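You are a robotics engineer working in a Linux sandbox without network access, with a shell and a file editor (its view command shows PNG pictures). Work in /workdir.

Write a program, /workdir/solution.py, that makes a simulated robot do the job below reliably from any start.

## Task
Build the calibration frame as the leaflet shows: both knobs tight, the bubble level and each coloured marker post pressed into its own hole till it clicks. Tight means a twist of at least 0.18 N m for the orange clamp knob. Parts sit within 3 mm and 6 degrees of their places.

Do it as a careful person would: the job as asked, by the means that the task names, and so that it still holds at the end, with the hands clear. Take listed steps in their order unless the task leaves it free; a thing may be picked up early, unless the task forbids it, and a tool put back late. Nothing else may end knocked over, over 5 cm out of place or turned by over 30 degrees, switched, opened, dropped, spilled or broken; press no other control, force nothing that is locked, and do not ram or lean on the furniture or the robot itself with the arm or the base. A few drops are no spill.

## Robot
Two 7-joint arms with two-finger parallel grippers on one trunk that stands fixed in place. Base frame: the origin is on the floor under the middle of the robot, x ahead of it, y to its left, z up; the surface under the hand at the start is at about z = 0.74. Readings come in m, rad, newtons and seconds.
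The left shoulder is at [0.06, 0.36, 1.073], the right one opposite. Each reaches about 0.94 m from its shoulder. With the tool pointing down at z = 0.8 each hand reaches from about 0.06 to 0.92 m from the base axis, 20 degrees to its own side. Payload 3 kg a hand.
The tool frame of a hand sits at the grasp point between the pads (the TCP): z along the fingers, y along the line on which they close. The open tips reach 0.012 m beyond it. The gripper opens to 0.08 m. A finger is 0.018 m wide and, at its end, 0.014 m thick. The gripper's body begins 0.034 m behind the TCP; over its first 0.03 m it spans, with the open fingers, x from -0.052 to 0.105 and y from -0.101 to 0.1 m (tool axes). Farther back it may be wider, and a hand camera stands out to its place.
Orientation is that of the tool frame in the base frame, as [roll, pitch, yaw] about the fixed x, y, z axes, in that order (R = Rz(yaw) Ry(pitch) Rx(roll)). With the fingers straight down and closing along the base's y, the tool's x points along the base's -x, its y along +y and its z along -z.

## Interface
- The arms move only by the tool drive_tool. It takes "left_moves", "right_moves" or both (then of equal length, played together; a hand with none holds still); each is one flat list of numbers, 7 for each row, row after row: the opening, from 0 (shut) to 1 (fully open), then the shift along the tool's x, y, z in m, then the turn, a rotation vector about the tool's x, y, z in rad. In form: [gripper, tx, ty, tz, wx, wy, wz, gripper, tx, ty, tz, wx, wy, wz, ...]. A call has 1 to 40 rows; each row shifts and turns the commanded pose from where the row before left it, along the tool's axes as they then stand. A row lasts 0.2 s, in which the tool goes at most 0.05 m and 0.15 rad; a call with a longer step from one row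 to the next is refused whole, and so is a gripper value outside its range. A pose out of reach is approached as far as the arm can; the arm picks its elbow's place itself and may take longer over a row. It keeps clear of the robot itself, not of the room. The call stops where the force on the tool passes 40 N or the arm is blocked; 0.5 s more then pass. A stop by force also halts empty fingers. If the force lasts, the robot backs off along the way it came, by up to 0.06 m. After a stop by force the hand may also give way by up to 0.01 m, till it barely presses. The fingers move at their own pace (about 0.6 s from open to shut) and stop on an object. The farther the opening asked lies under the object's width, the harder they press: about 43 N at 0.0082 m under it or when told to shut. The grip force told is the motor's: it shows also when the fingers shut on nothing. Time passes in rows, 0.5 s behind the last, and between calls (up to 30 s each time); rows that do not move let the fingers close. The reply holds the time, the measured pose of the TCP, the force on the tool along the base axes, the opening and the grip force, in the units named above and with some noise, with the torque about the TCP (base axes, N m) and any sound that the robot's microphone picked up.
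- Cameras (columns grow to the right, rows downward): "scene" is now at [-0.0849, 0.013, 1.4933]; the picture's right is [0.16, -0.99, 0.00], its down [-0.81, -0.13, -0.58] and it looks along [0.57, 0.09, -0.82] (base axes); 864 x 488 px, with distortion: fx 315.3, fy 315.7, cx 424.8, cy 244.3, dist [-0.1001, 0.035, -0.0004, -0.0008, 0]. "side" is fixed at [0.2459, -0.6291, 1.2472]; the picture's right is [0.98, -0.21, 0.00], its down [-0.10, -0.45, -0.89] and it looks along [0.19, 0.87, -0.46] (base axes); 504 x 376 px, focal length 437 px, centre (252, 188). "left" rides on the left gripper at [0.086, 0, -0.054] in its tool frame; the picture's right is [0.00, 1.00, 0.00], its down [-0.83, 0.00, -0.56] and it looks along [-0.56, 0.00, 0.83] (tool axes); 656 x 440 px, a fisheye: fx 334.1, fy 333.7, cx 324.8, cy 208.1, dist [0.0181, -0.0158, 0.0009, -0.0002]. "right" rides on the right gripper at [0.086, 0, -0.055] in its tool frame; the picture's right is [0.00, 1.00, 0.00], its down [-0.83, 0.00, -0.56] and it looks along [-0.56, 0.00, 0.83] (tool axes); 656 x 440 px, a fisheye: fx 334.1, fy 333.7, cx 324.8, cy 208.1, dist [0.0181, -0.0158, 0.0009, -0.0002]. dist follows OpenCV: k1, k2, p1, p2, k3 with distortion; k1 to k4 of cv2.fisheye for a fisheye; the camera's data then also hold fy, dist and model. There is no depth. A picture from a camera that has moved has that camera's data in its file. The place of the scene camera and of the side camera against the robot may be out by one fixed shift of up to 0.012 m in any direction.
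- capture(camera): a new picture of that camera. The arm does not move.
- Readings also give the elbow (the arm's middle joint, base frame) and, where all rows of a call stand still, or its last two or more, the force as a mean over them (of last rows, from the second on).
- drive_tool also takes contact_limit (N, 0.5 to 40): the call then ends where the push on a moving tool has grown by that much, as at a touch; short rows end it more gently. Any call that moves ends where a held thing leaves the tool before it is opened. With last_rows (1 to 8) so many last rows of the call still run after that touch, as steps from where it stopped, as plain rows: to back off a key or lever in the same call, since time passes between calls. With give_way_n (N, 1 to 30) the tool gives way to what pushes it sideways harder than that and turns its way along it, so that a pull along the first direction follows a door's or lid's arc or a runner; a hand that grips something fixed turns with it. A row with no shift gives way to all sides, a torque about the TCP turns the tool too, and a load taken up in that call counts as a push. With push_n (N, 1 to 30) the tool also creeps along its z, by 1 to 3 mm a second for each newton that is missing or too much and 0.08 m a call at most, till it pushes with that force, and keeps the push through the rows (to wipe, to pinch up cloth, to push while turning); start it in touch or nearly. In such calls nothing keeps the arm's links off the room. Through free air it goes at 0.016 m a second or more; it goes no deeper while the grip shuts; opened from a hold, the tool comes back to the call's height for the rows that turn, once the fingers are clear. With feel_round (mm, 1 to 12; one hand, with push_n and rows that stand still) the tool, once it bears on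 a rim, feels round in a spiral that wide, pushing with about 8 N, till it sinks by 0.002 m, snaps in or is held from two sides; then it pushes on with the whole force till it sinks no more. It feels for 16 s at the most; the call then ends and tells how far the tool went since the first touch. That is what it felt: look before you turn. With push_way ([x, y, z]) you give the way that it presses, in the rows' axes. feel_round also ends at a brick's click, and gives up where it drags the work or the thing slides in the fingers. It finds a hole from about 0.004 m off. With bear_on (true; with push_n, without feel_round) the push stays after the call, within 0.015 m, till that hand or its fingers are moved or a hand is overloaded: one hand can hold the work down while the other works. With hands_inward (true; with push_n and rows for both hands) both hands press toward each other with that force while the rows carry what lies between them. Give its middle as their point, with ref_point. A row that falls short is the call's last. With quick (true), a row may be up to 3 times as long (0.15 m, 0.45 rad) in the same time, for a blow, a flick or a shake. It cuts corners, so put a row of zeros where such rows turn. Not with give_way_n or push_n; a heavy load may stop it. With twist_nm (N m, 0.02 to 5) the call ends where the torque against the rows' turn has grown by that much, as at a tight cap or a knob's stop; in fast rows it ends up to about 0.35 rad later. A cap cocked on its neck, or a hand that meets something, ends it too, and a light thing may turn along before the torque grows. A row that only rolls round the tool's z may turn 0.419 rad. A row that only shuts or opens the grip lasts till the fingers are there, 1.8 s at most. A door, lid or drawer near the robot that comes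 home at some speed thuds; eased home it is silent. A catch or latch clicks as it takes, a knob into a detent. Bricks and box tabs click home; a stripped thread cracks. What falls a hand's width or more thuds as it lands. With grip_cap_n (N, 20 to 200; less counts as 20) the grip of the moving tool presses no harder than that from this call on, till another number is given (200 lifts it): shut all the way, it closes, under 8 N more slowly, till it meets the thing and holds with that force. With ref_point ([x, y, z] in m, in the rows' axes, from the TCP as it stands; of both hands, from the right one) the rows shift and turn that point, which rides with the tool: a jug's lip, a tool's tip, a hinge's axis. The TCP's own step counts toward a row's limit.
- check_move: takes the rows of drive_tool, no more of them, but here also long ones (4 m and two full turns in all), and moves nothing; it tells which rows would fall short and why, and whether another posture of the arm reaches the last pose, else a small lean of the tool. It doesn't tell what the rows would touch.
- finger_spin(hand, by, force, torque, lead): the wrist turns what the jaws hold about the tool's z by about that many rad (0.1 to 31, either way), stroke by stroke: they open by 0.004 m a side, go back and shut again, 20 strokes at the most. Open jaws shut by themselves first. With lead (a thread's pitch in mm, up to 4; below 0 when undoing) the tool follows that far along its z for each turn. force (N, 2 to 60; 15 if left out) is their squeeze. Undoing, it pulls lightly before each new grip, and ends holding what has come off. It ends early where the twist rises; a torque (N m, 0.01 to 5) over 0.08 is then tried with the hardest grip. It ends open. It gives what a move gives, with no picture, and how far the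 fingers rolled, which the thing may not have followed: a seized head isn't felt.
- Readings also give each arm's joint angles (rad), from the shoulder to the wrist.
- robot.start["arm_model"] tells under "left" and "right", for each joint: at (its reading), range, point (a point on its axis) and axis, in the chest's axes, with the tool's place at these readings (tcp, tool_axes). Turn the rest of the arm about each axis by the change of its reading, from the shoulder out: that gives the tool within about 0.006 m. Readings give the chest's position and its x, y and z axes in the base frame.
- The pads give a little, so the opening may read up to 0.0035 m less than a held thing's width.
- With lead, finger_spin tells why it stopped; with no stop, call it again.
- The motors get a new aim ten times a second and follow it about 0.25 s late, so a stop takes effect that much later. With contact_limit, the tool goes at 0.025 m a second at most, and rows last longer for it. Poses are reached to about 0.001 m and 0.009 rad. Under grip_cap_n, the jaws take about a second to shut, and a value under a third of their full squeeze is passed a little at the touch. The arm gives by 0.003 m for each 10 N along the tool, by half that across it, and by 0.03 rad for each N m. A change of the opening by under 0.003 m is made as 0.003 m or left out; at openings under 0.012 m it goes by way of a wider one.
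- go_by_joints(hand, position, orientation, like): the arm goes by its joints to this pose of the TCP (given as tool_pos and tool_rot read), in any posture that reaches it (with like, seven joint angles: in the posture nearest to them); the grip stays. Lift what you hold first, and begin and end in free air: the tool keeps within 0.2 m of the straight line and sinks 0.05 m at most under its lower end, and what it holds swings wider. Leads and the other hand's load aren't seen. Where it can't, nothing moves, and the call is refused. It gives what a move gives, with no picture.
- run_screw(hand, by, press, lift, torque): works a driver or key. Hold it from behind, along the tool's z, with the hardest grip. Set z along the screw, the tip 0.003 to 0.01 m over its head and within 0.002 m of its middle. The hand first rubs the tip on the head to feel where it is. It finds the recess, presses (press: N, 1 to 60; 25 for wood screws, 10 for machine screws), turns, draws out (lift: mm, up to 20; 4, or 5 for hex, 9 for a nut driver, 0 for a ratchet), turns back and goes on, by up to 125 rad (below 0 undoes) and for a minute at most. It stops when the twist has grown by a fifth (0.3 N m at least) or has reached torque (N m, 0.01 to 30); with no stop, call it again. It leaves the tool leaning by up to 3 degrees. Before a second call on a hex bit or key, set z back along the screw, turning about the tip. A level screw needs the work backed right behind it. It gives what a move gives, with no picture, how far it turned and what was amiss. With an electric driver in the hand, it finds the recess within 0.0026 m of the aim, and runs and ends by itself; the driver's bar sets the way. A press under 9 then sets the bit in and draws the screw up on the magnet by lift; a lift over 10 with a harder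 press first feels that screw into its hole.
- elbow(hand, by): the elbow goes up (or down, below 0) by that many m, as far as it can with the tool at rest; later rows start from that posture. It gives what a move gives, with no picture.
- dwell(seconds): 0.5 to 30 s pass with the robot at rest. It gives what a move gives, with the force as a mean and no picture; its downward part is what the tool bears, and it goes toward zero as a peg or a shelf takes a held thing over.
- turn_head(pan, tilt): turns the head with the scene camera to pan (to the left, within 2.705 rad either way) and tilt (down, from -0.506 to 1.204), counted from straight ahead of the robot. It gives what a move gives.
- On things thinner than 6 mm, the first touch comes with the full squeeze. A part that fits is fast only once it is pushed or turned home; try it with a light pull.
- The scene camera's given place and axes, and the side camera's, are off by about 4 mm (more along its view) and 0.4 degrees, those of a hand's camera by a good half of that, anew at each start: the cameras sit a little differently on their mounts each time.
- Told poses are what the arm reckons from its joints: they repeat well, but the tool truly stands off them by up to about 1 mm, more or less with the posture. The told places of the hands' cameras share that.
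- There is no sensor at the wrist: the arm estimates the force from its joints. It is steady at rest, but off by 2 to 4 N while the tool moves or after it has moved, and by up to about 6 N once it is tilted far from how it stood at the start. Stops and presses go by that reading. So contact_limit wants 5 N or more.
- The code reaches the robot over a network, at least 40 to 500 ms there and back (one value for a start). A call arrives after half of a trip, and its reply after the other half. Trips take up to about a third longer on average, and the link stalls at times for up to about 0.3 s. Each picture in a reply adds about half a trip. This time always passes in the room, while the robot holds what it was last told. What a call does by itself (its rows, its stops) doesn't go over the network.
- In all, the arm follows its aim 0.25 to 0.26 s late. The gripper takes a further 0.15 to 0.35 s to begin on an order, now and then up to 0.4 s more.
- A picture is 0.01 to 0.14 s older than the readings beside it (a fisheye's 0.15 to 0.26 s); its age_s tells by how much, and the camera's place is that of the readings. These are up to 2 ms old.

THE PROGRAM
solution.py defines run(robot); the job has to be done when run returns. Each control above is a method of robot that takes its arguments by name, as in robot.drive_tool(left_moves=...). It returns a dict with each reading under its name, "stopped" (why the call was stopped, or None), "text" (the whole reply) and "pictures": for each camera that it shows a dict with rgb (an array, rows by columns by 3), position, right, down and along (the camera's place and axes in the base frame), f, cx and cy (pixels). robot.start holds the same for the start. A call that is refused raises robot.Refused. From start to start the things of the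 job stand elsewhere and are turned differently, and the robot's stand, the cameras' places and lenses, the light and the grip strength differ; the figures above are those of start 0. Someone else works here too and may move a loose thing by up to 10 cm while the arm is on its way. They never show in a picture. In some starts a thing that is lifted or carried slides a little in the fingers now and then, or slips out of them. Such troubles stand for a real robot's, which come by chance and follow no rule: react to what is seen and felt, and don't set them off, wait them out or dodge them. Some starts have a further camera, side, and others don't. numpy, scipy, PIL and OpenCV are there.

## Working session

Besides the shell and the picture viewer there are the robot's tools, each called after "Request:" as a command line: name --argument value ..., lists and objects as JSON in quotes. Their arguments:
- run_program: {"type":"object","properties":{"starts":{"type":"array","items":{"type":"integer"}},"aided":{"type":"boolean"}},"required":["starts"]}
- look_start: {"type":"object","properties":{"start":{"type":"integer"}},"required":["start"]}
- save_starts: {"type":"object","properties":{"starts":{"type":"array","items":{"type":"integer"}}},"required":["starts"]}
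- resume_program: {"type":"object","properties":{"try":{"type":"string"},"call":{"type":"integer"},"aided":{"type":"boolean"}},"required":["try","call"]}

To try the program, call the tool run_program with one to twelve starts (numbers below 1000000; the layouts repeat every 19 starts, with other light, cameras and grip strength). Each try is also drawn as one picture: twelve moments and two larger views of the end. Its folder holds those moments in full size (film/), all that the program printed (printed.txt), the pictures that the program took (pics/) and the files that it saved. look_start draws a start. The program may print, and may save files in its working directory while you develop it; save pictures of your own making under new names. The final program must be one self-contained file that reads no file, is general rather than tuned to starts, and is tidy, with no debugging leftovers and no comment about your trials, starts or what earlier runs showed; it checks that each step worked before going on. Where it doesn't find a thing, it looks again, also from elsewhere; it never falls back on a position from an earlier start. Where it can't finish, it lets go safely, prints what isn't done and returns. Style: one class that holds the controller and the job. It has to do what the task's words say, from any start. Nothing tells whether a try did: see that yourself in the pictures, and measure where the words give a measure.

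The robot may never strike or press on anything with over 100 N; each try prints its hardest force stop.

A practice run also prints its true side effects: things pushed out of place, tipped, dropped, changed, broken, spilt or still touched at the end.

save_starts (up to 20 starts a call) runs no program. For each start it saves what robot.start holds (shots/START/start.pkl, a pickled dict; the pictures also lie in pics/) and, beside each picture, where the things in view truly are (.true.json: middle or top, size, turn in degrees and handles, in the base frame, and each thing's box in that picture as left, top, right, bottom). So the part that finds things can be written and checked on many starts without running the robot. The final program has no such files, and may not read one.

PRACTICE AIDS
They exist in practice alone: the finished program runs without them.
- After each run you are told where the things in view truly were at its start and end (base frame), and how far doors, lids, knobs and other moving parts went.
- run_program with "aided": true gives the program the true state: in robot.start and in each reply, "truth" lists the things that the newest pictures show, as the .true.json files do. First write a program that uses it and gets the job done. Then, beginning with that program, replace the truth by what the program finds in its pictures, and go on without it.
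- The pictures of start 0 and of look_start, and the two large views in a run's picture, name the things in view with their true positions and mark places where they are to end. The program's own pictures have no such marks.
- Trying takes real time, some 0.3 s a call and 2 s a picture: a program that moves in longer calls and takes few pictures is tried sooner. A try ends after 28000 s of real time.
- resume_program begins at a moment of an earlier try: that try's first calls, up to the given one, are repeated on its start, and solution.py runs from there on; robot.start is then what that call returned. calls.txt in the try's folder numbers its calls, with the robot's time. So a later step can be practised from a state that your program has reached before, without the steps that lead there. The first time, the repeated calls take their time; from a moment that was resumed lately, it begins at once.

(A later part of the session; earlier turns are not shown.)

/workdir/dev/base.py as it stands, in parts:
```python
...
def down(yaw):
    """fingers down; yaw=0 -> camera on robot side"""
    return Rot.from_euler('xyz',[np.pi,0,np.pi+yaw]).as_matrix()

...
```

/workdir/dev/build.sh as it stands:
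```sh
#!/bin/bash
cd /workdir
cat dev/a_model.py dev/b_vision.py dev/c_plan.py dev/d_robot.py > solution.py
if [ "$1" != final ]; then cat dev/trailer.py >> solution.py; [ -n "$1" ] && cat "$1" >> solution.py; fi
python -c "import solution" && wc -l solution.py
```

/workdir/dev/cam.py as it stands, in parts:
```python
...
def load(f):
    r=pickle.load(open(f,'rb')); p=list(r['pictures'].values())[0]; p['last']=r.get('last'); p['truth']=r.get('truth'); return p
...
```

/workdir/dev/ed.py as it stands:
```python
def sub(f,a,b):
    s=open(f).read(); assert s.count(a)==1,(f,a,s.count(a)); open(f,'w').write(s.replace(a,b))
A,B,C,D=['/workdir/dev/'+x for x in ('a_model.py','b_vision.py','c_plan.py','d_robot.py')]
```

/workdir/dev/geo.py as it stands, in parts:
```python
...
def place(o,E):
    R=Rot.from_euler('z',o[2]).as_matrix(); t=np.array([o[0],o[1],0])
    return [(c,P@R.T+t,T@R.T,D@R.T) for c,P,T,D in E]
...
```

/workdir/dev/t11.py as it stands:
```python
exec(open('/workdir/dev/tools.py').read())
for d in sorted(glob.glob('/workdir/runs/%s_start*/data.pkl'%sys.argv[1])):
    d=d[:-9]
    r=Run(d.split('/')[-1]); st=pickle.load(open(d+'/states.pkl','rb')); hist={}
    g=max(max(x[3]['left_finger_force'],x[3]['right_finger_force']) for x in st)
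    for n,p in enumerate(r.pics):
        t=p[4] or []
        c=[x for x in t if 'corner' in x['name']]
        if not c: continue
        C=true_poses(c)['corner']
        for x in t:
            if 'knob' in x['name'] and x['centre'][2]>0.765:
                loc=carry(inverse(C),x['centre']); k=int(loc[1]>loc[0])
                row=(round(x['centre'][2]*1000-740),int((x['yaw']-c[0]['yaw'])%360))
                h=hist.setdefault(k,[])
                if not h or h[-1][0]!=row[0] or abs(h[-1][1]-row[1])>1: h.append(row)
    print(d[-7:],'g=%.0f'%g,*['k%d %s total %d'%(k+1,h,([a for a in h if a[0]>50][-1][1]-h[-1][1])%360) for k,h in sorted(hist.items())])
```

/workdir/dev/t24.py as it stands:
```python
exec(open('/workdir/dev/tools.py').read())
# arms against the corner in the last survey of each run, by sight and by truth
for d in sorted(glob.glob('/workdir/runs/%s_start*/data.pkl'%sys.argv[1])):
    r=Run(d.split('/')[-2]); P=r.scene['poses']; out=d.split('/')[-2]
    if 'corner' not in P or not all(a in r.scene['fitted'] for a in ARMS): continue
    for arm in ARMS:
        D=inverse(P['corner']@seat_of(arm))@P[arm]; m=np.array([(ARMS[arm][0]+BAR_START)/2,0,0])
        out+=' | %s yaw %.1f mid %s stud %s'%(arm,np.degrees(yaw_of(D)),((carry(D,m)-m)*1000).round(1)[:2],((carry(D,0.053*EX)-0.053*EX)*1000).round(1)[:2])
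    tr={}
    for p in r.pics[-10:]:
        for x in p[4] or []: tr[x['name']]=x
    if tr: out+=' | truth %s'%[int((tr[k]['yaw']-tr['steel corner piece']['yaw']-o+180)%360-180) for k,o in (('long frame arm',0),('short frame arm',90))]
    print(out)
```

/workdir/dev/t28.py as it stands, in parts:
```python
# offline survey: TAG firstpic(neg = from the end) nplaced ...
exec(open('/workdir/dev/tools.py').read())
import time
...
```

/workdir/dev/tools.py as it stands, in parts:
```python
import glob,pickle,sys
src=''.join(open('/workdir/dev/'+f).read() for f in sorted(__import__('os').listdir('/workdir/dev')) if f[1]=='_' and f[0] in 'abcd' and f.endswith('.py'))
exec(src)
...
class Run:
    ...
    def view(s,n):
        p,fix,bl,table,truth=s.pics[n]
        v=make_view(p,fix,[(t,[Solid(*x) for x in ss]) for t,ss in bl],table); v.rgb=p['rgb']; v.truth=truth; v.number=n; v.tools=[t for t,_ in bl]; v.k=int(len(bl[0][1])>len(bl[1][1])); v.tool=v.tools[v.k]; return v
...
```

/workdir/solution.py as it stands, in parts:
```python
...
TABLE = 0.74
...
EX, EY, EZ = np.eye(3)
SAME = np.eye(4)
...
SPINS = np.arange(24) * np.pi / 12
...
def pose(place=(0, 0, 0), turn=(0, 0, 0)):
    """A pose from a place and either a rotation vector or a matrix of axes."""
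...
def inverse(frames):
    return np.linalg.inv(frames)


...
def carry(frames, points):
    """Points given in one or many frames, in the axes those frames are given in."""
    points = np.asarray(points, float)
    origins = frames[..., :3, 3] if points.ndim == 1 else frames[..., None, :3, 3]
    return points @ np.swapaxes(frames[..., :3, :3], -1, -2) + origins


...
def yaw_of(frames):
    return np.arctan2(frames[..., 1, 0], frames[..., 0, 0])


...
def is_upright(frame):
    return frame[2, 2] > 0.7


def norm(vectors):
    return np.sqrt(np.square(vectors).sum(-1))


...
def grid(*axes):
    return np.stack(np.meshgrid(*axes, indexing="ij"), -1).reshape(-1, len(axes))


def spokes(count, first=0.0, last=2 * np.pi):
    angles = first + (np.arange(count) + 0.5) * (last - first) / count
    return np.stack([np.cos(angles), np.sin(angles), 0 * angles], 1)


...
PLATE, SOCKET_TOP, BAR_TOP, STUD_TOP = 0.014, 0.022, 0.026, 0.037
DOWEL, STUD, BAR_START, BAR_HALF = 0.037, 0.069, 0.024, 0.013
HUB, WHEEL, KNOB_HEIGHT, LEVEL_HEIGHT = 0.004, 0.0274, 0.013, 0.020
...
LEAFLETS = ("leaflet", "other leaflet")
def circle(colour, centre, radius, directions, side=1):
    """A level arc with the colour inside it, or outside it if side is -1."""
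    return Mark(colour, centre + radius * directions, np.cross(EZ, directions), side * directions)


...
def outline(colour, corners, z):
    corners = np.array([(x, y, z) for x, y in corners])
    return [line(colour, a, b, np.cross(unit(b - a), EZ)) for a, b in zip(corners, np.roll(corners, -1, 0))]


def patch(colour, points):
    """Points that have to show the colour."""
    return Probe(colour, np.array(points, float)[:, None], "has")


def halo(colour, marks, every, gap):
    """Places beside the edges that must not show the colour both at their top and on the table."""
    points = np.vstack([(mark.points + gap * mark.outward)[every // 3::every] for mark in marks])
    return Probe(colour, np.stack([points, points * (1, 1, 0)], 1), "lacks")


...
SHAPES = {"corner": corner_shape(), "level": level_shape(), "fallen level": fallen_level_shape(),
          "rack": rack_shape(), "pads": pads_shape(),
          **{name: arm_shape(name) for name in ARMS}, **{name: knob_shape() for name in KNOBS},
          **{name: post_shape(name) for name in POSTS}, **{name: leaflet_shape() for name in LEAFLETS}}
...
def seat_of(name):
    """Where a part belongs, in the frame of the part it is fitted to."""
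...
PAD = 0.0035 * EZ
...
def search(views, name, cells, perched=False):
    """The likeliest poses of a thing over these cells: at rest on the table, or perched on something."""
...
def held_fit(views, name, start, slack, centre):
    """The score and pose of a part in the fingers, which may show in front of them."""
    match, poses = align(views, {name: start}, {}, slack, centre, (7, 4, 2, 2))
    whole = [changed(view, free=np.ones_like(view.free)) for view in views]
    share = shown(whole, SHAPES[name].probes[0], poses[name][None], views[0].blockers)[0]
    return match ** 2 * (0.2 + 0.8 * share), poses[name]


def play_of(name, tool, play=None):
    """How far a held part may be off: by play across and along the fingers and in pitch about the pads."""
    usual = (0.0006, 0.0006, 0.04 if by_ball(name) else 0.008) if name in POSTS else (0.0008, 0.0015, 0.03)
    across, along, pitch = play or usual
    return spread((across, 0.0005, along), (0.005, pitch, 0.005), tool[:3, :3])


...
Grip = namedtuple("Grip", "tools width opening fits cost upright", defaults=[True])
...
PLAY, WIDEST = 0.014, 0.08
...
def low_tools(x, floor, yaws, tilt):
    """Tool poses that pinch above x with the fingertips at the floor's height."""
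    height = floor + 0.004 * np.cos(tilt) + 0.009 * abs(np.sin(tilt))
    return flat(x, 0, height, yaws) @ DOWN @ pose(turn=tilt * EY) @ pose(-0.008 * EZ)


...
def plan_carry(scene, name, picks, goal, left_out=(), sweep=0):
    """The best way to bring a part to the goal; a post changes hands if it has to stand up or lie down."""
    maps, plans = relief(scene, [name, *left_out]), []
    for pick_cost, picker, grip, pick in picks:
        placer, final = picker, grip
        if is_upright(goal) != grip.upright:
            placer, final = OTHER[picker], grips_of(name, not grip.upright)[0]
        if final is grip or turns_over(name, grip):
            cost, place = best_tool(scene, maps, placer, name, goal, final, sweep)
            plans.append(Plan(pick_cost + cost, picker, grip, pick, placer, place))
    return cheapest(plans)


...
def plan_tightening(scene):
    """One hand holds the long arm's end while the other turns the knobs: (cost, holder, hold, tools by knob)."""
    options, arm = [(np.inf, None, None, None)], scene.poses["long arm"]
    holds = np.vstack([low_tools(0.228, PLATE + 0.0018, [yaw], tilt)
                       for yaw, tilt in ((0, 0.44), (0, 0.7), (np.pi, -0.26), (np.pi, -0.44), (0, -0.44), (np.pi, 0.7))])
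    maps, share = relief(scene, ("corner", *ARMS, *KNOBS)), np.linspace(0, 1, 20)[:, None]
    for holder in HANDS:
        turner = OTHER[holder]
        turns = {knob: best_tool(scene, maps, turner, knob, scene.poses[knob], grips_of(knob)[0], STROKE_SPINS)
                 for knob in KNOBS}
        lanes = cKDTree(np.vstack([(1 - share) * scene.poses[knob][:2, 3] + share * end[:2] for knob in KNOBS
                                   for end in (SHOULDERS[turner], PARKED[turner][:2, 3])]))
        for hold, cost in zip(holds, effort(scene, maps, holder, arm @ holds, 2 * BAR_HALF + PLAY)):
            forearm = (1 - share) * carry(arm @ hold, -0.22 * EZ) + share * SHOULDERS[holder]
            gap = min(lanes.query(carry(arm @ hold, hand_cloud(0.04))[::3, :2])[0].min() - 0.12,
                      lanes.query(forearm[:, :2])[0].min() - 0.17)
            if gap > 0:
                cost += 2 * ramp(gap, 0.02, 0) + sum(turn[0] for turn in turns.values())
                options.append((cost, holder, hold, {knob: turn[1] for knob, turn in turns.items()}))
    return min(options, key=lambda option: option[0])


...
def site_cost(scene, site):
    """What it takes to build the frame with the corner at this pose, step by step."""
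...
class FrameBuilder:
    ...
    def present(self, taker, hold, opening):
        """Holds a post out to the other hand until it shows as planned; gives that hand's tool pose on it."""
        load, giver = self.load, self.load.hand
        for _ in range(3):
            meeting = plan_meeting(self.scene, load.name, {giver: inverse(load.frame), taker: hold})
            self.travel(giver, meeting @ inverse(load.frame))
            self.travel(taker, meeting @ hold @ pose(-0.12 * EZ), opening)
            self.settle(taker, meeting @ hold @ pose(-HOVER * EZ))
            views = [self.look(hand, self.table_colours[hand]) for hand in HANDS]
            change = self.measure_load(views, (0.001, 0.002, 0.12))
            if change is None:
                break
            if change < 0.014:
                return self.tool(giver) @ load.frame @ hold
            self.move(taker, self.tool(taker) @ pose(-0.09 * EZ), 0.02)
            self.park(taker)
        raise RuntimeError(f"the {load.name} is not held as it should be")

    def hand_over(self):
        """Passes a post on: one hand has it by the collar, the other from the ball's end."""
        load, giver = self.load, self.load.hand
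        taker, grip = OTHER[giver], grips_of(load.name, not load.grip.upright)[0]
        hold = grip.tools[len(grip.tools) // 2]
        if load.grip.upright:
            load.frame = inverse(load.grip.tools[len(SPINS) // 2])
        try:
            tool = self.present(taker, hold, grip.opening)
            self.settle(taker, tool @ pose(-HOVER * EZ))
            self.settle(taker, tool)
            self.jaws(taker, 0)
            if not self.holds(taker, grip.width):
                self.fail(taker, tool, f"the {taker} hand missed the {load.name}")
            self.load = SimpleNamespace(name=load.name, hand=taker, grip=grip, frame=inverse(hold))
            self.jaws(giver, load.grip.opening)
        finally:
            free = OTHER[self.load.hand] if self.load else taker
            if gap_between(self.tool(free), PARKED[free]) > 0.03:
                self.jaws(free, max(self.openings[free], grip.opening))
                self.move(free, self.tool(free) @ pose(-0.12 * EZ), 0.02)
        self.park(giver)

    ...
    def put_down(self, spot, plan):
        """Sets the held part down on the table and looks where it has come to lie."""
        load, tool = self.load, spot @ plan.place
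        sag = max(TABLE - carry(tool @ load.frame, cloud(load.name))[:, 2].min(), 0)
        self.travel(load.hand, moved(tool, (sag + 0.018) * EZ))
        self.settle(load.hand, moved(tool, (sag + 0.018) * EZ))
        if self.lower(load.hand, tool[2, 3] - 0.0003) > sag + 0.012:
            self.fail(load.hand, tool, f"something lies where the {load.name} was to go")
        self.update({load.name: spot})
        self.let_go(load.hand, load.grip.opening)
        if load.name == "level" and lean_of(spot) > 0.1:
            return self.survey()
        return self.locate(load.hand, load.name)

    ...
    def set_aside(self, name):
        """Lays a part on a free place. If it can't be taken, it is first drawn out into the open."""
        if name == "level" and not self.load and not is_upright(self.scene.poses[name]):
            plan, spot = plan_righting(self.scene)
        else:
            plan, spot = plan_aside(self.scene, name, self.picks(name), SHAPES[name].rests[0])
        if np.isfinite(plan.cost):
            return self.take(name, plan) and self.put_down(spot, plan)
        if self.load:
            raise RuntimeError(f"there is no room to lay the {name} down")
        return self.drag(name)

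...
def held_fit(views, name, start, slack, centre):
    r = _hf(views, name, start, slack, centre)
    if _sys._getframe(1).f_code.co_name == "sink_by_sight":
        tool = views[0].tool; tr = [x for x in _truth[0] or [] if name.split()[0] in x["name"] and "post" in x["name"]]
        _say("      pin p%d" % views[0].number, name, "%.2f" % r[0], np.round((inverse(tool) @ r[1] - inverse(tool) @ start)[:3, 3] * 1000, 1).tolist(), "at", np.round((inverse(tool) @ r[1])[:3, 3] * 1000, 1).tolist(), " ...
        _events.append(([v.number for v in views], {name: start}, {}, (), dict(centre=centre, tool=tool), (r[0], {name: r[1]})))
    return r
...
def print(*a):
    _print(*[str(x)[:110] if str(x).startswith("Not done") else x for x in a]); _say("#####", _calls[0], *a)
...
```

```bash
cd /workdir; sed "s#'/workdir/dev/'+f#'/workdir/dev/bak8/'+f#; s#listdir('/workdir/dev')#listdir('/workdir/dev/bak8')#" dev/tools.py > /tmp/tools8.py; sed "s#/workdir/dev/tools.py#/tmp/tools8.py#" dev/t28.py > /tmp/t28_8.py; python /tmp/t28_8.py 036_start26 24 0 2>&1 | cut -c1-600
```

```text
036_start26 [] missing [] 47s
    {'leaflet': [0.95], 'other l': [0.86], 'rack': [0.88], 'corner': [0.93, 0.35, 0.4], 'green p': [0.0, 0.93], 'red pos': [0.88], 'yellow ': [0.01, 0.85], 'white p': [0.7], 'blue po': [0.89], 'long ar': [0.68, 0.69], 'short a': [0.39, 0.42, 0.89], 'first k': [0.98], 'second ': [0.98], 'level': [0.98]}
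      long arm long frame arm [-2.9  0.8 -1.8] 0.2 14 0
      short arm short frame arm [-0.4 -0.2 -1. ] 12.0 12 0
level [ 436.03 -257.78  739.94   -0.      0.     -0.  ]
```

View /workdir/pics/v.png

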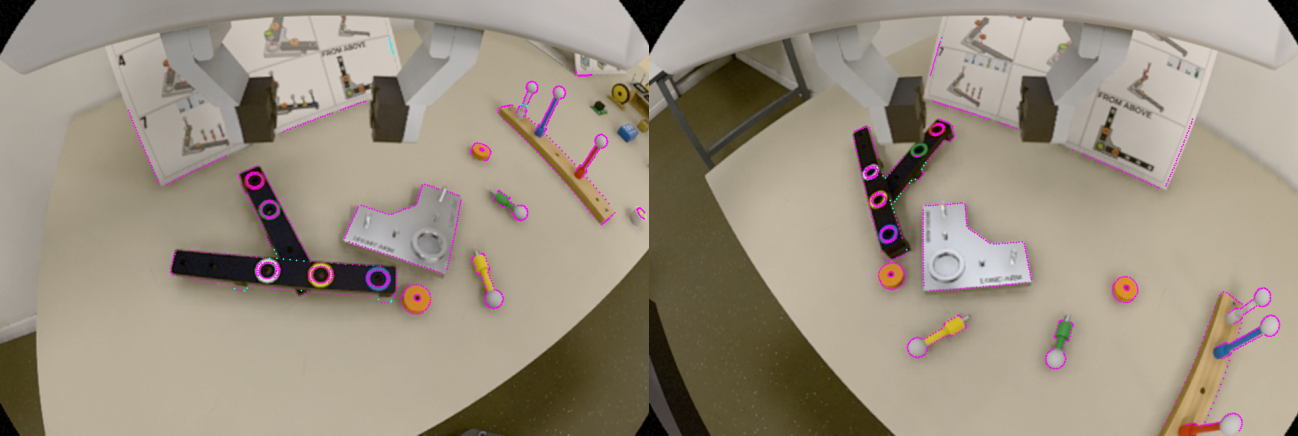

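```bash
cd /workdir; mkdir -p dev/bak9 && cp dev/[abcd]_*.py dev/bak9/; awk 'length>120{print FILENAME":"FNR": "length": "$0}' dev/[abcd]_*.py; python -m pyflakes --version 2>&1 | head -1; python -m flake8 --version 2>&1 | head -1
```

```text
dev/a_model.py:273: 121:     sides = outline("black", [(BAR_START, -BAR_HALF), (end, -BAR_HALF), (end, BAR_HALF), (BAR_START, BAR_HALF)], BAR_TOP)
dev/a_model.py:274: 121:     rests = [SAME, *(pose(BAR_HALF * EZ, roll * EX) for roll in (-np.pi / 2, np.pi / 2)), pose(BAR_TOP * EZ, np.pi * EX)]
dev/a_model.py:294: 122:     probes = [patch("orange", top + 0.009 * spokes(8)), halo("orange", [circle("", top, WHEEL / 2, spokes(8))], 1, 0.005)]
dev/b_vision.py:377: 127:     alike = {other: frame for other, frame in others.items() if SHAPES[other].probes[0].colour == SHAPES[name].probes[0].colour
dev/b_vision.py:468: 121:     starts += [frame @ inverse(seat_of(arm)) for arm in arms for frame in search(clear, arm, cells) if is_upright(frame)]
dev/c_plan.py:65: 124:         return [Grip(low_tools(x, PLATE + 0.0018, [yaw], tilt), 0.026, 0.026 + PLAY, x < 0.09 and tilt < 0.6, 3 * abs(tilt))
dev/c_plan.py:105: 123:     return [TABLE + cv2.dilate(heights + np.float32(above) * (heights > 0), cv2.getStructuringElement(shape, (size, size)))
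dev/c_plan.py:282: 121:                        for yaw, tilt in ((0, 0.44), (0, 0.7), (np.pi, -0.26), (np.pi, -0.44), (0, -0.44), (np.pi, 0.7))])
dev/c_plan.py:338: 131:     states = np.vstack([[*corner[:2, 3], yaw_of(corner)], grid(np.arange(0.32, 0.8, 0.015), np.arange(-0.15, 0.45, 0.015), SPINS)])
dev/c_plan.py:355: 124:         best = min(best, (site_cost(scene, site) + 3 * norm(site[:3, 3] - corner[:3, 3]), site), key=lambda entry: entry[0])
dev/d_robot.py:415: 122:             score, frame = held_fit([view], name, view.tool @ load.frame, play_of(name, view.tool), carry(view.tool, PAD))
python3.13: No module named pyflakes
python3.13: No module named flake8
```

```bash
cd /workdir; python - <<'E'
exec(open('dev/ed.py').read())
sub(A,'''    sides = outline("black", [(BAR_START, -BAR_HALF), (end, -BAR_HALF), (end, BAR_HALF), (BAR_START, BAR_HALF)], BAR_TOP)
    rests = [SAME, *(pose(BAR_HALF * EZ, roll * EX) for roll in (-np.pi / 2, np.pi / 2)), pose(BAR_TOP * EZ, np.pi * EX)]
''','''    sides = outline("black", [(BAR_START, wide[0]), (end, wide[0]), (end, wide[1]), (BAR_START, wide[1])], BAR_TOP)
    on_its_sides = [pose(BAR_HALF * EZ, roll * EX) for roll in (-np.pi / 2, np.pi / 2)]
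    rests = [SAME, *on_its_sides, pose(BAR_TOP * EZ, np.pi * EX)]
''')
sub(A,'''    probes = [patch("orange", top + 0.009 * spokes(8)), halo("orange", [circle("", top, WHEEL / 2, spokes(8))], 1, 0.005)]
''','''    rim = circle("orange", top, WHEEL / 2, spokes(8))
    probes = [patch("orange", top + 0.009 * spokes(8)), halo("orange", [rim], 1, 0.005)]
''')
sub(B,'''    alike = {other: frame for other, frame in others.items() if SHAPES[other].probes[0].colour == SHAPES[name].probes[0].colour
             or other in LEAFLETS}
''','''    alike = {other: frame for other, frame in others.items()
             if other in LEAFLETS or SHAPES[other].probes[0].colour == SHAPES[name].probes[0].colour}
''')
sub(B,'''    starts += [frame @ inverse(seat_of(arm)) for arm in arms for frame in search(clear, arm, cells) if is_upright(frame)]
''','''    for arm in arms:
        starts += [frame @ inverse(seat_of(arm)) for frame in search(clear, arm, cells) if is_upright(frame)]
''')
sub(C,'''        return [Grip(low_tools(x, PLATE + 0.0018, [yaw], tilt), 0.026, 0.026 + PLAY, x < 0.09 and tilt < 0.6, 3 * abs(tilt))
''','''        return [Grip(low_tools(x, PLATE + 0.0018, [yaw], tilt), 2 * BAR_HALF, 2 * BAR_HALF + PLAY,
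                     x < 0.09 and tilt < 0.6, 3 * abs(tilt))
''')
sub(C,'''    return [TABLE + cv2.dilate(heights + np.float32(above) * (heights > 0), cv2.getStructuringElement(shape, (size, size)))
            for shape, size, above in ((cv2.MORPH_RECT, 3, 0.001), (cv2.MORPH_ELLIPSE, 11, 0.006))]
''','''    margins = ((np.ones((3, 3), np.uint8), 0.001), (cv2.getStructuringElement(cv2.MORPH_ELLIPSE, (11, 11)), 0.006))
    return [TABLE + cv2.dilate(heights + np.float32(above) * (heights > 0), around) for around, above in margins]
''')
sub(C,'''    holds = np.vstack([low_tools(0.228, PLATE + 0.0018, [yaw], tilt)
                       for yaw, tilt in ((0, 0.44), (0, 0.7), (np.pi, -0.26), (np.pi, -0.44), (0, -0.44), (np.pi, 0.7))])
''','''    leans = ((0, 0.44), (0, 0.7), (np.pi, -0.26), (np.pi, -0.44), (0, -0.44), (np.pi, 0.7))
    holds = np.vstack([low_tools(0.228, PLATE + 0.0018, [yaw], tilt) for yaw, tilt in leans])
''')
sub(C,'''    states = np.vstack([[*corner[:2, 3], yaw_of(corner)], grid(np.arange(0.32, 0.8, 0.015), np.arange(-0.15, 0.45, 0.015), SPINS)])
''','''    elsewhere = grid(np.arange(0.32, 0.8, 0.015), np.arange(-0.15, 0.45, 0.015), SPINS)
    states = np.vstack([[*corner[:2, 3], yaw_of(corner)], elsewhere])
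''')
sub(C,'''        best = min(best, (site_cost(scene, site) + 3 * norm(site[:3, 3] - corner[:3, 3]), site), key=lambda entry: entry[0])
''','''        cost = site_cost(scene, site) + 3 * norm(site[:3, 3] - corner[:3, 3])
        best = min(best, (cost, site), key=lambda entry: entry[0])
''')
sub(D,'''            score, frame = held_fit([view], name, view.tool @ load.frame, play_of(name, view.tool), carry(view.tool, PAD))
''','''            expected, pad = view.tool @ load.frame, carry(view.tool, PAD)
            score, frame = held_fit([view], name, expected, play_of(name, view.tool), pad)
''')
sub(C,'''"""The best way to bring a part to the goal; a post changes hands if it has to stand up or lie down."""''','''"""The best way to bring a part to the goal; it changes hands if it has to stand up or lie down."""''')
sub(D,'''"""Holds a post out to the other hand until''','''"""Holds the part out to the other hand until''')
sub(D,'''"""Passes a post on: one hand has it by the collar, the other from the ball's end."""''','''"""Passes a post or a fallen arm to the other hand, which takes it from another side."""''')
sub(D,'''"""Sets the held part down on the table and looks where it has come to lie."""''','''"""Sets the held part down on the table and looks where it has come to lie; a tilted level tips over."""''')
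sub(D,'''"""Lays a part on a free place. If it can't be taken, it is first drawn out into the open."""''','''"""Lays a part on a free place, righting it if it has fallen. If it can't be taken, it is drawn out first."""''')
E
awk 'length>120{print FILENAME":"FNR": "length": "$0}' dev/[abcd]_*.py; dev/build.sh final; grep -n "#" solution.py | grep -v "# ------"; python - <<'E'
import ast,re
s=open('/workdir/solution.py').read(); t=ast.parse(s)
names=[n.name for n in ast.walk(t) if isinstance(n,(ast.FunctionDef,ast.ClassDef))]
for n in t.body:
    if isinstance(n,ast.Assign):
        names+=[x.id for tt in n.targets for x in ast.walk(tt) if isinstance(x,ast.Name)]
    if isinstance(n,(ast.Import,ast.ImportFrom)): names+=[a.asname or a.name for a in n.names]
print([n for n in names if len(re.findall(r'\b'+n+r'\b',s))<2])
E
dev/build.sh
```

```text
1902 solution.py
410:# What falls off across the edge of a thing of this colour; on a pearly thing it may also rise.
426:# From 0 to 1, how much a tone looks like this colour.
['__init__']
1993 solution.py
```

Request:
run_program --starts '[108,109,110,111,112,113,114,115]'

```text
start 108: the program ran to its end; ended at 1834 s after 918 calls; force stops 0; side effects: none; picture: runs/044_start108/film.png
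truly, at the start (base frame, m): steel corner piece middle [0.596, 0.149, 0.758], turned -162.0 degrees; long frame arm middle [0.69, 0.429, 0.753], turned 173.0 degrees; short frame arm middle [0.603, 0.348, 0.753], turned 176.0 degrees; orange clamp knob middle [0.556, 0.035, 0.746], turned 131.0 degrees; orange clamp knob middle [0.63, -0.04, 0.746], turned -28.0 degrees; bubble level middle [0.673, 0.019, 0.75], turned -30.0 degrees; yellow marker post middle [0.831, -0.182, 0.748], turned 55.0 degrees; red marker post middle [0.597, -0.18, 0.791], turned 180.0 degrees; green marker post middle [0.644, -0.243, 0.748], turned -167.0 degrees; blue marker post middle [0.693, -0.18, 0.797], turned 180.0 degrees; white marker post middle [0.741, -0.18, 0.785], turned 180.0 degrees; calibration frame leaflet middle [0.842, 0.09, 0.873], turned -98.0 degrees; white spacer middle [0.545, -0.475, 0.753], turned -90.0 degrees
truly, at the end (base frame, m): steel corner piece middle [0.545, 0.211, 0.759], turned -62.0 degrees; long frame arm middle [0.57, 0.106, 0.753], turned -60.0 degrees; short frame arm middle [0.592, 0.27, 0.753], turned 28.0 degrees; orange clamp knob middle [0.565, 0.256, 0.772], turned -142.0 degrees; orange clamp knob middle [0.537, 0.163, 0.772], turned -51.0 degrees; bubble level middle [0.504, 0.223, 0.764], turned -47.0 degrees; yellow marker post middle [0.59, 0.07, 0.791], turned -68.0 degrees; red marker post middle [0.644, 0.297, 0.803], turned -5.0 degrees; green marker post middle [0.608, 0.278, 0.785], turned -54.0 degrees; blue marker post middle [0.616, 0.024, 0.809], turned -151.0 degrees; white marker post middle [0.565, 0.114, 0.797], turned -150.0 degrees; white spacer middle [0.545, -0.53, 0.753], turned -90.0 degrees; white spacer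 middle [0.545, -0.475, 0.753], turned -90.0 degrees
Setback: the corner slipped out of the fingers.
Setback: the corner slipped out of the fingers.
Setback: the short arm slipped out of the fingers.
Setback: the yellow post slipped out of the fingers.
calls 918 pics 118 sim 1834 real 2233 cpu 196 asides 3

start 109: the program ran to its end; ended at 1750 s after 986 calls; force stops 0; side effects: none; picture: runs/044_start109/film.png
truly, at the start (base frame, m): steel corner piece middle [0.58, 0.289, 0.758], turned 122.0 degrees; long frame arm middle [0.706, 0.167, 0.753], turned -85.0 degrees; short frame arm middle [0.768, 0.22, 0.753], turned -81.0 degrees; orange clamp knob middle [0.575, -0.03, 0.746], turned -155.0 degrees; orange clamp knob middle [0.537, 0.118, 0.746], turned -170.0 degrees; bubble level middle [0.633, 0.103, 0.75], turned -167.0 degrees; yellow marker post middle [0.772, -0.079, 0.748], turned 26.0 degrees; red marker post middle [0.597, -0.18, 0.791], turned 180.0 degrees; green marker post middle [0.681, -0.038, 0.748], turned 69.0 degrees; blue marker post middle [0.693, -0.18, 0.797], turned -180.0 degrees; white marker post middle [0.741, -0.18, 0.785], turned -180.0 degrees; white spacer middle [0.545, -0.475, 0.753], turned -90.0 degrees
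truly, at the end (base frame, m): steel corner piece middle [0.583, 0.248, 0.759], turned -76.0 degrees; long frame arm middle [0.58, 0.14, 0.753], turned -76.0 degrees; short frame arm middle [0.643, 0.294, 0.753], turned 13.0 degrees; orange clamp knob middle [0.563, 0.203, 0.772], turned 171.0 degrees; orange clamp knob middle [0.613, 0.287, 0.772], turned 120.0 degrees; bubble level middle [0.546, 0.27, 0.764], turned 116.0 degrees; yellow marker post middle [0.59, 0.101, 0.791], turned -23.0 degrees; red marker post middle [0.7, 0.307, 0.803], turned 164.0 degrees; green marker post middle [0.661, 0.298, 0.785], turned 8.0 degrees; blue marker post middle [0.603, 0.05, 0.809], turned -127.0 degrees; white marker post middle [0.577, 0.15, 0.797], turned -167.0 degrees; white spacer middle [0.545, -0.53, 0.753], turned -90.0 degrees; white spacer middle [0.545, -0.475, 0.753], turned -90.0 degrees
Setback: the corner slipped out of the fingers.
Setback: the green post slipped out of the fingers.
Setback: the yellow post slipped out of the fingers.
Setback: the yellow post slipped out of the fingers.
calls 986 pics 123 sim 1750 real 2231 cpu 189 asides 4

start 110: the program ran to its end; ended at 1283 s after 739 calls; force stops 0; side effects: none; picture: runs/044_start110/film.png
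truly, at the start (base frame, m): steel corner piece middle [0.603, 0.296, 0.758], turned 70.0 degrees; long frame arm middle [0.56, 0.513, 0.753], turned -167.0 degrees; short frame arm middle [0.487, 0.137, 0.753], turned 161.0 degrees; orange clamp knob middle [0.45, -0.024, 0.746], turned 78.0 degrees; orange clamp knob middle [0.417, 0.249, 0.746], turned -78.0 degrees; bubble level middle [0.388, 0.014, 0.75], turned -174.0 degrees; yellow marker post middle [0.619, 0.126, 0.748], turned -73.0 degrees; red marker post middle [0.497, -0.13, 0.791], turned 180.0 degrees; green marker post middle [0.577, -0.185, 0.748], turned 69.0 degrees; blue marker post middle [0.593, -0.13, 0.797], turned -180.0 degrees; white marker post middle [0.641, -0.13, 0.785], turned -180.0 degrees
truly, at the end (base frame, m): steel corner piece middle [0.63, 0.024, 0.759], turned 73.0 degrees; long frame arm middle [0.688, 0.115, 0.753], turned 74.0 degrees; short frame arm middle [0.554, 0.014, 0.753], turned 164.0 degrees; orange clamp knob middle [0.67, 0.052, 0.772], turned 26.0 degrees; orange clamp knob middle [0.584, 0.006, 0.772], turned -109.0 degrees; bubble level middle [0.65, -0.014, 0.764], turned -158.0 degrees; yellow marker post middle [0.699, 0.154, 0.791], turned -59.0 degrees; red marker post middle [0.498, 0.029, 0.803], turned -106.0 degrees; green marker post middle [0.536, 0.019, 0.785], turned 82.0 degrees; blue marker post middle [0.714, 0.205, 0.809], turned 164.0 degrees; white marker post middle [0.685, 0.106, 0.797], turned -151.0 degrees; white spacer middle [0.445, -0.48, 0.753], turned -90.0 degrees; white spacer middle [0.445, -0.425, 0.753], turned -90.0 degrees; gear motor middle [0.535, -0.573, 0.752], turned 90.0 degrees; battery pack middle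 [0.535, -0.45, 0.751], turned -90.0 degrees
Setback: the green post is not where it was.
calls 739 pics 84 sim 1283 real 1941 cpu 116 asides 2

start 111: the program ran to its end; ended at 1409 s after 735 calls; force stops 1, the hardest at 40 N; side effects: none; picture: runs/044_start111/film.png
truly, at the start (base frame, m): steel corner piece middle [0.552, 0.224, 0.758], turned 107.0 degrees; long frame arm middle [0.638, 0.335, 0.753], turned 179.0 degrees; short frame arm middle [0.708, 0.146, 0.753], turned -127.0 degrees; orange clamp knob middle [0.436, 0.183, 0.746], turned -27.0 degrees; orange clamp knob middle [0.436, 0.086, 0.746], turned 119.0 degrees; bubble level middle [0.542, 0.0, 0.75], turned -62.0 degrees; yellow marker post middle [0.511, -0.091, 0.748], turned -180.0 degrees; red marker post middle [0.547, -0.18, 0.791], turned 180.0 degrees; green marker post middle [0.634, -0.063, 0.748], turned -101.0 degrees; blue marker post middle [0.643, -0.18, 0.797], turned 180.0 degrees; white marker post middle [0.691, -0.18, 0.785], turned 180.0 degrees; calibration frame leaflet middle [0.897, 0.021, 0.873], turned -92.0 degrees
truly, at the end (base frame, m): steel corner piece middle [0.583, 0.122, 0.759], turned -122.0 degrees; long frame arm middle [0.504, 0.049, 0.753], turned -120.0 degrees; short frame arm middle [0.658, 0.113, 0.753], turned -30.0 degrees; orange clamp knob middle [0.632, 0.128, 0.772], turned -28.0 degrees; orange clamp knob middle [0.537, 0.105, 0.772], turned 48.0 degrees; bubble level middle [0.573, 0.164, 0.764], turned -63.0 degrees; yellow marker post middle [0.484, 0.014, 0.791], turned -92.0 degrees; red marker post middle [0.709, 0.084, 0.803], turned -91.0 degrees; green marker post middle [0.674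, 0.104, 0.785], turned -50.0 degrees; blue marker post middle [0.457, -0.032, 0.809], turned -145.0 degrees; white marker post middle [0.509, 0.057, 0.797], turned -151.0 degrees; white spacer middle [0.495, -0.53, 0.753], turned -90.0 degrees; white spacer middle [0.495, -0.475, 0.753], turned -90.0 degrees
calls 735 pics 76 sim 1409 real 1938 cpu 100 asides 1

start 112: the program ran to its end; ended at 1227 s after 670 calls; force stops 1, the hardest at 40 N; side effects: none; picture: runs/044_start112/film.png
truly, at the start (base frame, m): steel corner piece middle [0.537, -0.048, 0.758], turned 51.0 degrees; long frame arm middle [0.629, 0.3, 0.753], turned -98.0 degrees; short frame arm middle [0.53, 0.246, 0.753], turned -76.0 degrees; orange clamp knob middle [0.372, -0.075, 0.746], turned -137.0 degrees; orange clamp knob middle [0.574, -0.464, 0.746], turned -163.0 degrees; bubble level middle [0.496, -0.199, 0.75], turned 56.0 degrees; yellow marker post middle [0.661, -0.1, 0.748], turned 84.0 degrees; red marker post middle [0.497, -0.33, 0.791], turned 180.0 degrees; green marker post middle [0.411, -0.179, 0.748], turned 9.0 degrees; blue marker post middle [0.593, -0.33, 0.797], turned -180.0 degrees; white marker post middle [0.641, -0.33, 0.785], turned -180.0 degrees; calibration frame leaflet middle [0.84, 0.042, 0.873], turned -101.0 degrees; white spacer middle [0.445, -0.625, 0.753], turned -90.0 degrees; battery pack middle [0.535, -0.65, 0.751], turned -90.0 degrees; motor board middle [0.625, -0.65, 0.749], turned -90.0 degrees; white spacer middle [0.445, -0.68, 0.753], turned -90.0 degrees
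truly, at the end (base frame, m): steel corner piece middle [0.55, -0.08, 0.759], turned 74.0 degrees; long frame arm middle [0.608, 0.011, 0.753], turned 74.0 degrees; short frame arm middle [0.475, -0.091, 0.753], turned 165.0 degrees; orange clamp knob middle [0.505, -0.099, 0.772], turned 125.0 degrees; orange clamp knob middle [0.59, -0.052, 0.772], turned 167.0 degrees; bubble level middle [0.571, -0.118, 0.764], turned 71.0 degrees; yellow marker post middle [0.619, 0.05, 0.791], turned 76.0 degrees; red marker post middle [0.419, -0.076, 0.803], turned -90.0 degrees; green marker post middle [0.458, -0.087, 0.785], turned -95.0 degrees; blue marker post middle [0.633, 0.101, 0.809], turned -134.0 degrees; white marker post middle [0.605, 0.002, 0.797], turned -151.0 degrees; white spacer middle [0.445, -0.625, 0.753], turned -90.0 degrees; white spacer middle [0.445, -0.68, 0.753], turned -90.0 degrees; battery pack middle [0.535, -0.65, 0.751], turned -90.0 degrees
calls 670 pics 70 sim 1227 real 1795 cpu 92 asides 1

start 113: the program ran to its end; ended at 1391 s after 792 calls; force stops 0; side effects: none; picture: runs/044_start113/film.png
truly, at the start (base frame, m): steel corner piece middle [0.571, 0.084, 0.758], turned 7.0 degrees; long frame arm middle [0.661, 0.411, 0.753], turned -170.0 degrees; short frame arm middle [0.735, 0.222, 0.753], turned -32.0 degrees; orange clamp knob middle [0.465, -0.081, 0.746], turned -126.0 degrees; orange clamp knob middle [0.775, -0.014, 0.746], turned 54.0 degrees; bubble level middle [0.495, -0.269, 0.75], turned -123.0 degrees; yellow marker post middle [0.661, -0.19, 0.748], turned 161.0 degrees; red marker post middle [0.547, -0.23, 0.791], turned 180.0 degrees; green marker post middle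 [0.67, -0.061, 0.748], turned 55.0 degrees; blue marker post middle [0.643, -0.23, 0.797], turned -180.0 degrees; white marker post middle [0.691, -0.23, 0.785], turned -180.0 degrees; white spacer middle [0.495, -0.525, 0.753], turned -90.0 degrees; battery pack middle [0.585, -0.55, 0.751], turned -90.0 degrees; motor board middle [0.675, -0.55, 0.749], turned -90.0 degrees; white spacer middle [0.495, -0.58, 0.753], turned -90.0 degrees; calibration frame leaflet middle [0.927, 0.013, 0.873], turned -91.0 degrees
truly, at the end (base frame, m): steel corner piece middle [0.554, 0.024, 0.759], turned 104.0 degrees; long frame arm middle [0.558, 0.131, 0.753], turned 105.0 degrees; short frame arm middle [0.495, -0.023, 0.753], turned -166.0 degrees; orange clamp knob middle [0.524, -0.015, 0.772], turned -164.0 degrees; orange clamp knob middle [0.575, 0.069, 0.772], turned -25.0 degrees; bubble level middle [0.591, 0.002, 0.764], turned -140.0 degrees; yellow marker post middle [0.548, 0.171, 0.791], turned -59.0 degrees; red marker post middle [0.438, -0.037, 0.803], turned -171.0 degrees; green marker post middle [0.477, -0.027, 0.785], turned 92.0 degrees; blue marker post middle [0.534, 0.222, 0.809], turned -136.0 degrees; white marker post middle [0.56, 0.122, 0.797], turned -151.0 degrees; white spacer middle [0.495, -0.525, 0.753], turned -90.0 degrees; white spacer middle [0.495, -0.58, 0.753], turned -90.0 degrees
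calls 792 pics 78 sim 1391 real 1965 cpu 98 asides 3

start 114: the program ran to its end; ended at 1464 s after 773 calls; force stops 1, the hardest at 40 N; side effects: none; picture: runs/044_start114/film.png
truly, at the start (base frame, m): steel corner piece middle [0.472, 0.091, 0.758], turned -19.0 degrees; long frame arm middle [0.497, 0.421, 0.753], turned -169.0 degrees; short frame arm middle [0.581, 0.203, 0.753], turned 93.0 degrees; orange clamp knob middle [0.638, -0.062, 0.746], turned -18.0 degrees; orange clamp knob middle [0.433, 0.245, 0.746], turned 123.0 degrees; bubble level middle [0.559, -0.128, 0.75], turned 56.0 degrees; yellow marker post middle [0.47, -0.094, 0.748], turned -140.0 degrees; red marker post middle [0.447, -0.18, 0.791], turned 180.0 degrees; green marker post middle [0.333, -0.087, 0.748], turned 146.0 degrees; blue marker post middle [0.543, -0.18, 0.797], turned 180.0 degrees; white marker post middle [0.591, -0.18, 0.785], turned 180.0 degrees; white spacer middle [0.395, -0.475, 0.753], turned -90.0 degrees; battery pack middle [0.485, -0.5, 0.751], turned -90.0 degrees; motor board middle [0.575, -0.5, 0.749], turned -90.0 degrees; calibration frame leaflet middle [0.829, 0.103, 0.873], turned -92.0 degrees; white spacer middle [0.395, -0.53, 0.753], turned -90.0 degrees
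truly, at the end (base frame, m): steel corner piece middle [0.519, 0.037, 0.759], turned 104.0 degrees; long frame arm middle [0.524, 0.145, 0.753], turned 104.0 degrees; short frame arm middle [0.46, -0.01, 0.753], turned -165.0 degrees; orange clamp knob middle [0.539, 0.082, 0.772], turned -98.0 degrees; orange clamp knob middle [0.489, -0.002, 0.772], turned 65.0 degrees; bubble level middle [0.556, 0.015, 0.764], turned 55.0 degrees; yellow marker post middle [0.515, 0.184, 0.791], turned -63.0 degrees; red marker post middle [0.404, -0.025, 0.803], turned 150.0 degrees; green marker post middle [0.442, -0.015, 0.785], turned -91.0 degrees; blue marker post middle [0.502, 0.236, 0.809], turned -144.0 degrees; white marker post middle [0.527, 0.136, 0.797], turned -151.0 degrees; white spacer middle [0.395, -0.53, 0.753], turned -90.0 degrees; white spacer middle [0.395, -0.475, 0.753], turned -90.0 degrees; battery pack middle [0.485, -0.5, 0.751], turned -90.0 degrees; gear motor middle [0.485, -0.623, 0.752], turned 90.0 degrees
calls 773 pics 78 sim 1464 real 1989 cpu 117 asides 3

start 115: the program ran to its end; ended at 1271 s after 671 calls; force stops 0; side effects: none; picture: runs/044_start115/film.png
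truly, at the start (base frame, m): steel corner piece middle [0.536, 0.118, 0.758], turned 18.0 degrees; long frame arm middle [0.544, 0.311, 0.753], turned -160.0 degrees; short frame arm middle [0.724, 0.199, 0.753], turned 72.0 degrees; orange clamp knob middle [0.561, -0.159, 0.746], turned 72.0 degrees; orange clamp knob middle [0.71, -0.141, 0.746], turned 77.0 degrees; bubble level middle [0.729, 0.075, 0.75], turned 179.0 degrees; yellow marker post middle [0.737, 0.006, 0.748], turned 66.0 degrees; red marker post middle [0.547, -0.28, 0.791], turned 180.0 degrees; green marker post middle [0.759, -0.218, 0.748], turned 33.0 degrees; blue marker post middle [0.643, -0.28, 0.797], turned 180.0 degrees; white marker post middle [0.691, -0.28, 0.785], turned 180.0 degrees; white spacer middle [0.495, -0.575, 0.753], turned -90.0 degrees; battery pack middle [0.585, -0.6, 0.751], turned -90.0 degrees; motor board middle [0.675, -0.6, 0.749], turned -90.0 degrees
truly, at the end (base frame, m): steel corner piece middle [0.492, 0.032, 0.759], turned -92.0 degrees; long frame arm middle [0.46, -0.072, 0.753], turned -91.0 degrees; short frame arm middle [0.561, 0.061, 0.753], turned -1.0 degrees; orange clamp knob middle [0.531, 0.061, 0.772], turned 91.0 degrees; orange clamp knob middle [0.46, -0.006, 0.772], turned 60.0 degrees; bubble level middle [0.462, 0.063, 0.764], turned 179.0 degrees; yellow marker post middle [0.459, -0.112, 0.791], turned 73.0 degrees; red marker post middle [0.62, 0.059, 0.803], turned 149.0 degrees; green marker post middle [0.58, 0.06, 0.785], turned -76.0 degrees; blue marker post middle [0.458, -0.165, 0.809], turned -151.0 degrees; white marker post middle [0.46, -0.062, 0.797], turned -166.0 degrees; white spacer middle [0.495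, -0.575, 0.753], turned -90.0 degrees; white spacer middle [0.495, -0.63, 0.753], turned -90.0 degrees
calls 671 pics 70 sim 1271 real 1836 cpu 102 asides 1
```

```bash
cd /workdir; python dev/t11.py 044 2>&1 | cut -c1-200; python dev/t24.py 044 2>&1 | cut -c1-200; for s in 111 112 114; do echo == $s; grep -n -B6 -A4 "   ! .*\(force\|40\)" runs/044_start$s/log.txt | cut -c1-220 | head -40; done
```

```text
tart108 g=25
tart109 g=24
tart110 g=43
tart111 g=38
tart112 g=37
tart113 g=33
tart114 g=44
tart115 g=25
044_start108 | long arm yaw 1.4 mid [0.7 2.6] stud [0.7 0.6] | short arm yaw -0.7 mid [ 0.  -0.7] stud [ 0.  -0.2]
044_start109 | long arm yaw 0.3 mid [-0.4  0.6] stud [-0.4  0.2] | short arm yaw -0.6 mid [-0.8 -0.5] stud [-0.8 -0.1]
044_start110 | long arm yaw 0.3 mid [-0.4 -0.2] stud [-0.4 -0.7] | short arm yaw 1.1 mid [-0.6  1.1] stud [-0.6  0.2]
044_start111 | long arm yaw 1.5 mid [-0.3  2.1] stud [-0.2 -0.1] | short arm yaw 1.0 mid [-0.6  1.4] stud [-0.6  0.5]
044_start112 | long arm yaw -0.2 mid [-0.3 -0.7] stud [-0.3 -0.3] | short arm yaw 0.6 mid [-0.6  0.9] stud [-0.6  0.4]
044_start113 | long arm yaw 0.5 mid [-0.6  0.7] stud [-0.6 -0. ] | short arm yaw 0.2 mid [-0.6  0.5] stud [-0.6  0.3]
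044_start114 | long arm yaw -0.4 mid [-0.  -1.5] stud [-0.  -0.8] | short arm yaw 0.5 mid [-1.4  0.5] stud [-1.4  0.2]
044_start115 | long arm yaw 0.8 mid [-0.2  0.9] stud [-0.2 -0.3] | short arm yaw 0.3 mid [-0.3  1. ] stud [-0.3  0.7]
== 111
32-98  close_on(left,<[719.5, 161.5, 767.1] y53 t0>,.) -> None  z=26.3 F=[-0.8, -1.0, -1.3] o=25.6 g=36.6
33-99 207s fit_held(short arm)
34-      held p17 short arm 0.93 [1.6, -0.8, -1.1] [0.0, -0.2, 0.2]
35-103  measure_load(.) -> 0.0020 
36-      fit p17 corner+long a 0.84 [0.5, 0.5, -0.1] [0.0, 0.0, 0.4]
37-109  lower(left,0.7653) -> 0.0011  z=26.4 F=[-0.2, 1.0, 0.2] o=25.6 g=37.6
38:   ! 110 ['stopped in row 1 (left hand): the force on the tool passed its limit at 40 N (the readings are from after the stop)']
39-111 228s  confirm(short arm,left)
40-      fit p18 corner+long a+short  0.85 [-0.1, -0.0, 0.4] [-0.1, 0.0, 0.0]
41-      fit p18 short  0.79 [0.1, 0.0, 0.0] [0.0, 0.0, -0.1]
42-113 229s take(first knob,plan(0.0 left left w0.0274))
== 112
65-186   lower(left,0.7706,0.0050,[0.0011, -0.0003, 1.0]) -> 0.0004  z=31.0 F=[-1.1, 0.6, 1.3] o=41.5 g=0.0
66-188  close_on(left,<[633.5, 103.0, 770.6] y75 t25>,.) -> None  z=31.2 F=[-1.7, -1.1, -0.7] o=25.7 g=35.8
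67-      fit p25 corner+long a+short  0.85 [0.0, 1.0, 0.0] [-0.0, 0.0, 0.2]
68-196   lower(right,0.7818,0.0050,[0.0007, 0.0002, 1.0]) -> -0.0002  z=41.6 F=[-0.8, 0.3, 0.3] o=41.0 g=0.0
69-198  close_on(right,<[591.4, -52.7, 781.8] y-75 t0>,.) -> None  z=41.7 F=[2.3, 2.1, 0.8] o=26.4 g=36.0
70-  tw 1
71:   ! 219 ['stopped in row 15 (right hand): the force on the tool passed its limit at 40 N (the readings are from after the stop)']
72-  tw 1 1
73-244 530s  confirm(first knob,right)
74-      fit p26 corner+long a+short  0.84 [-1.9, 1.3, -0.0] [-0.1, 0.1, -0.2]
75-      fit p26 first  0.83 [0.3, -0.4, -2.5] [0.0, -0.0, -0.0]
== 114
66-      fit p26 corner+long a+short  0.83 [-1.7, -0.9, 0.1] [0.0, -0.1, -0.5]
67-      fit p26 first  0.87 [-0.1, -0.3, -1.6] [0.0, -0.0, -0.0]
68-      fit p27 corner+long a+short  0.86 [-0.7, 0.7, -0.2] [0.0, -0.0, 0.6]
69-252   lower(right,0.7817,0.0050,[0.0022, 0.0013, 1.0]) -> -0.0009  z=40.8 F=[0.3, 1.0, 2.3] o=41.6 g=0.1
70-253  close_on(right,<[489.7, -3.6, 781.7] y-60 t0>,.) -> None  z=40.9 F=[2.6, 2.5, 2.4] o=26.3 g=42.8
71-  tw 1
72:   ! 280 ['stopped in row 5 (right hand): the force on the tool passed its limit at 40 N (the readings are from after the stop)']
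73-  tw 1 1
74-303 741s  confirm(second knob,right)
75-      fit p28 corner+long a+short  0.85 [-1.5, -0.4, -0.2] [0.0, 0.0, -0.3]
76-      fit p28 second 0.83 [-0.2, -0.1, -2.8] [-0.0, -0.0, 0.0]
```

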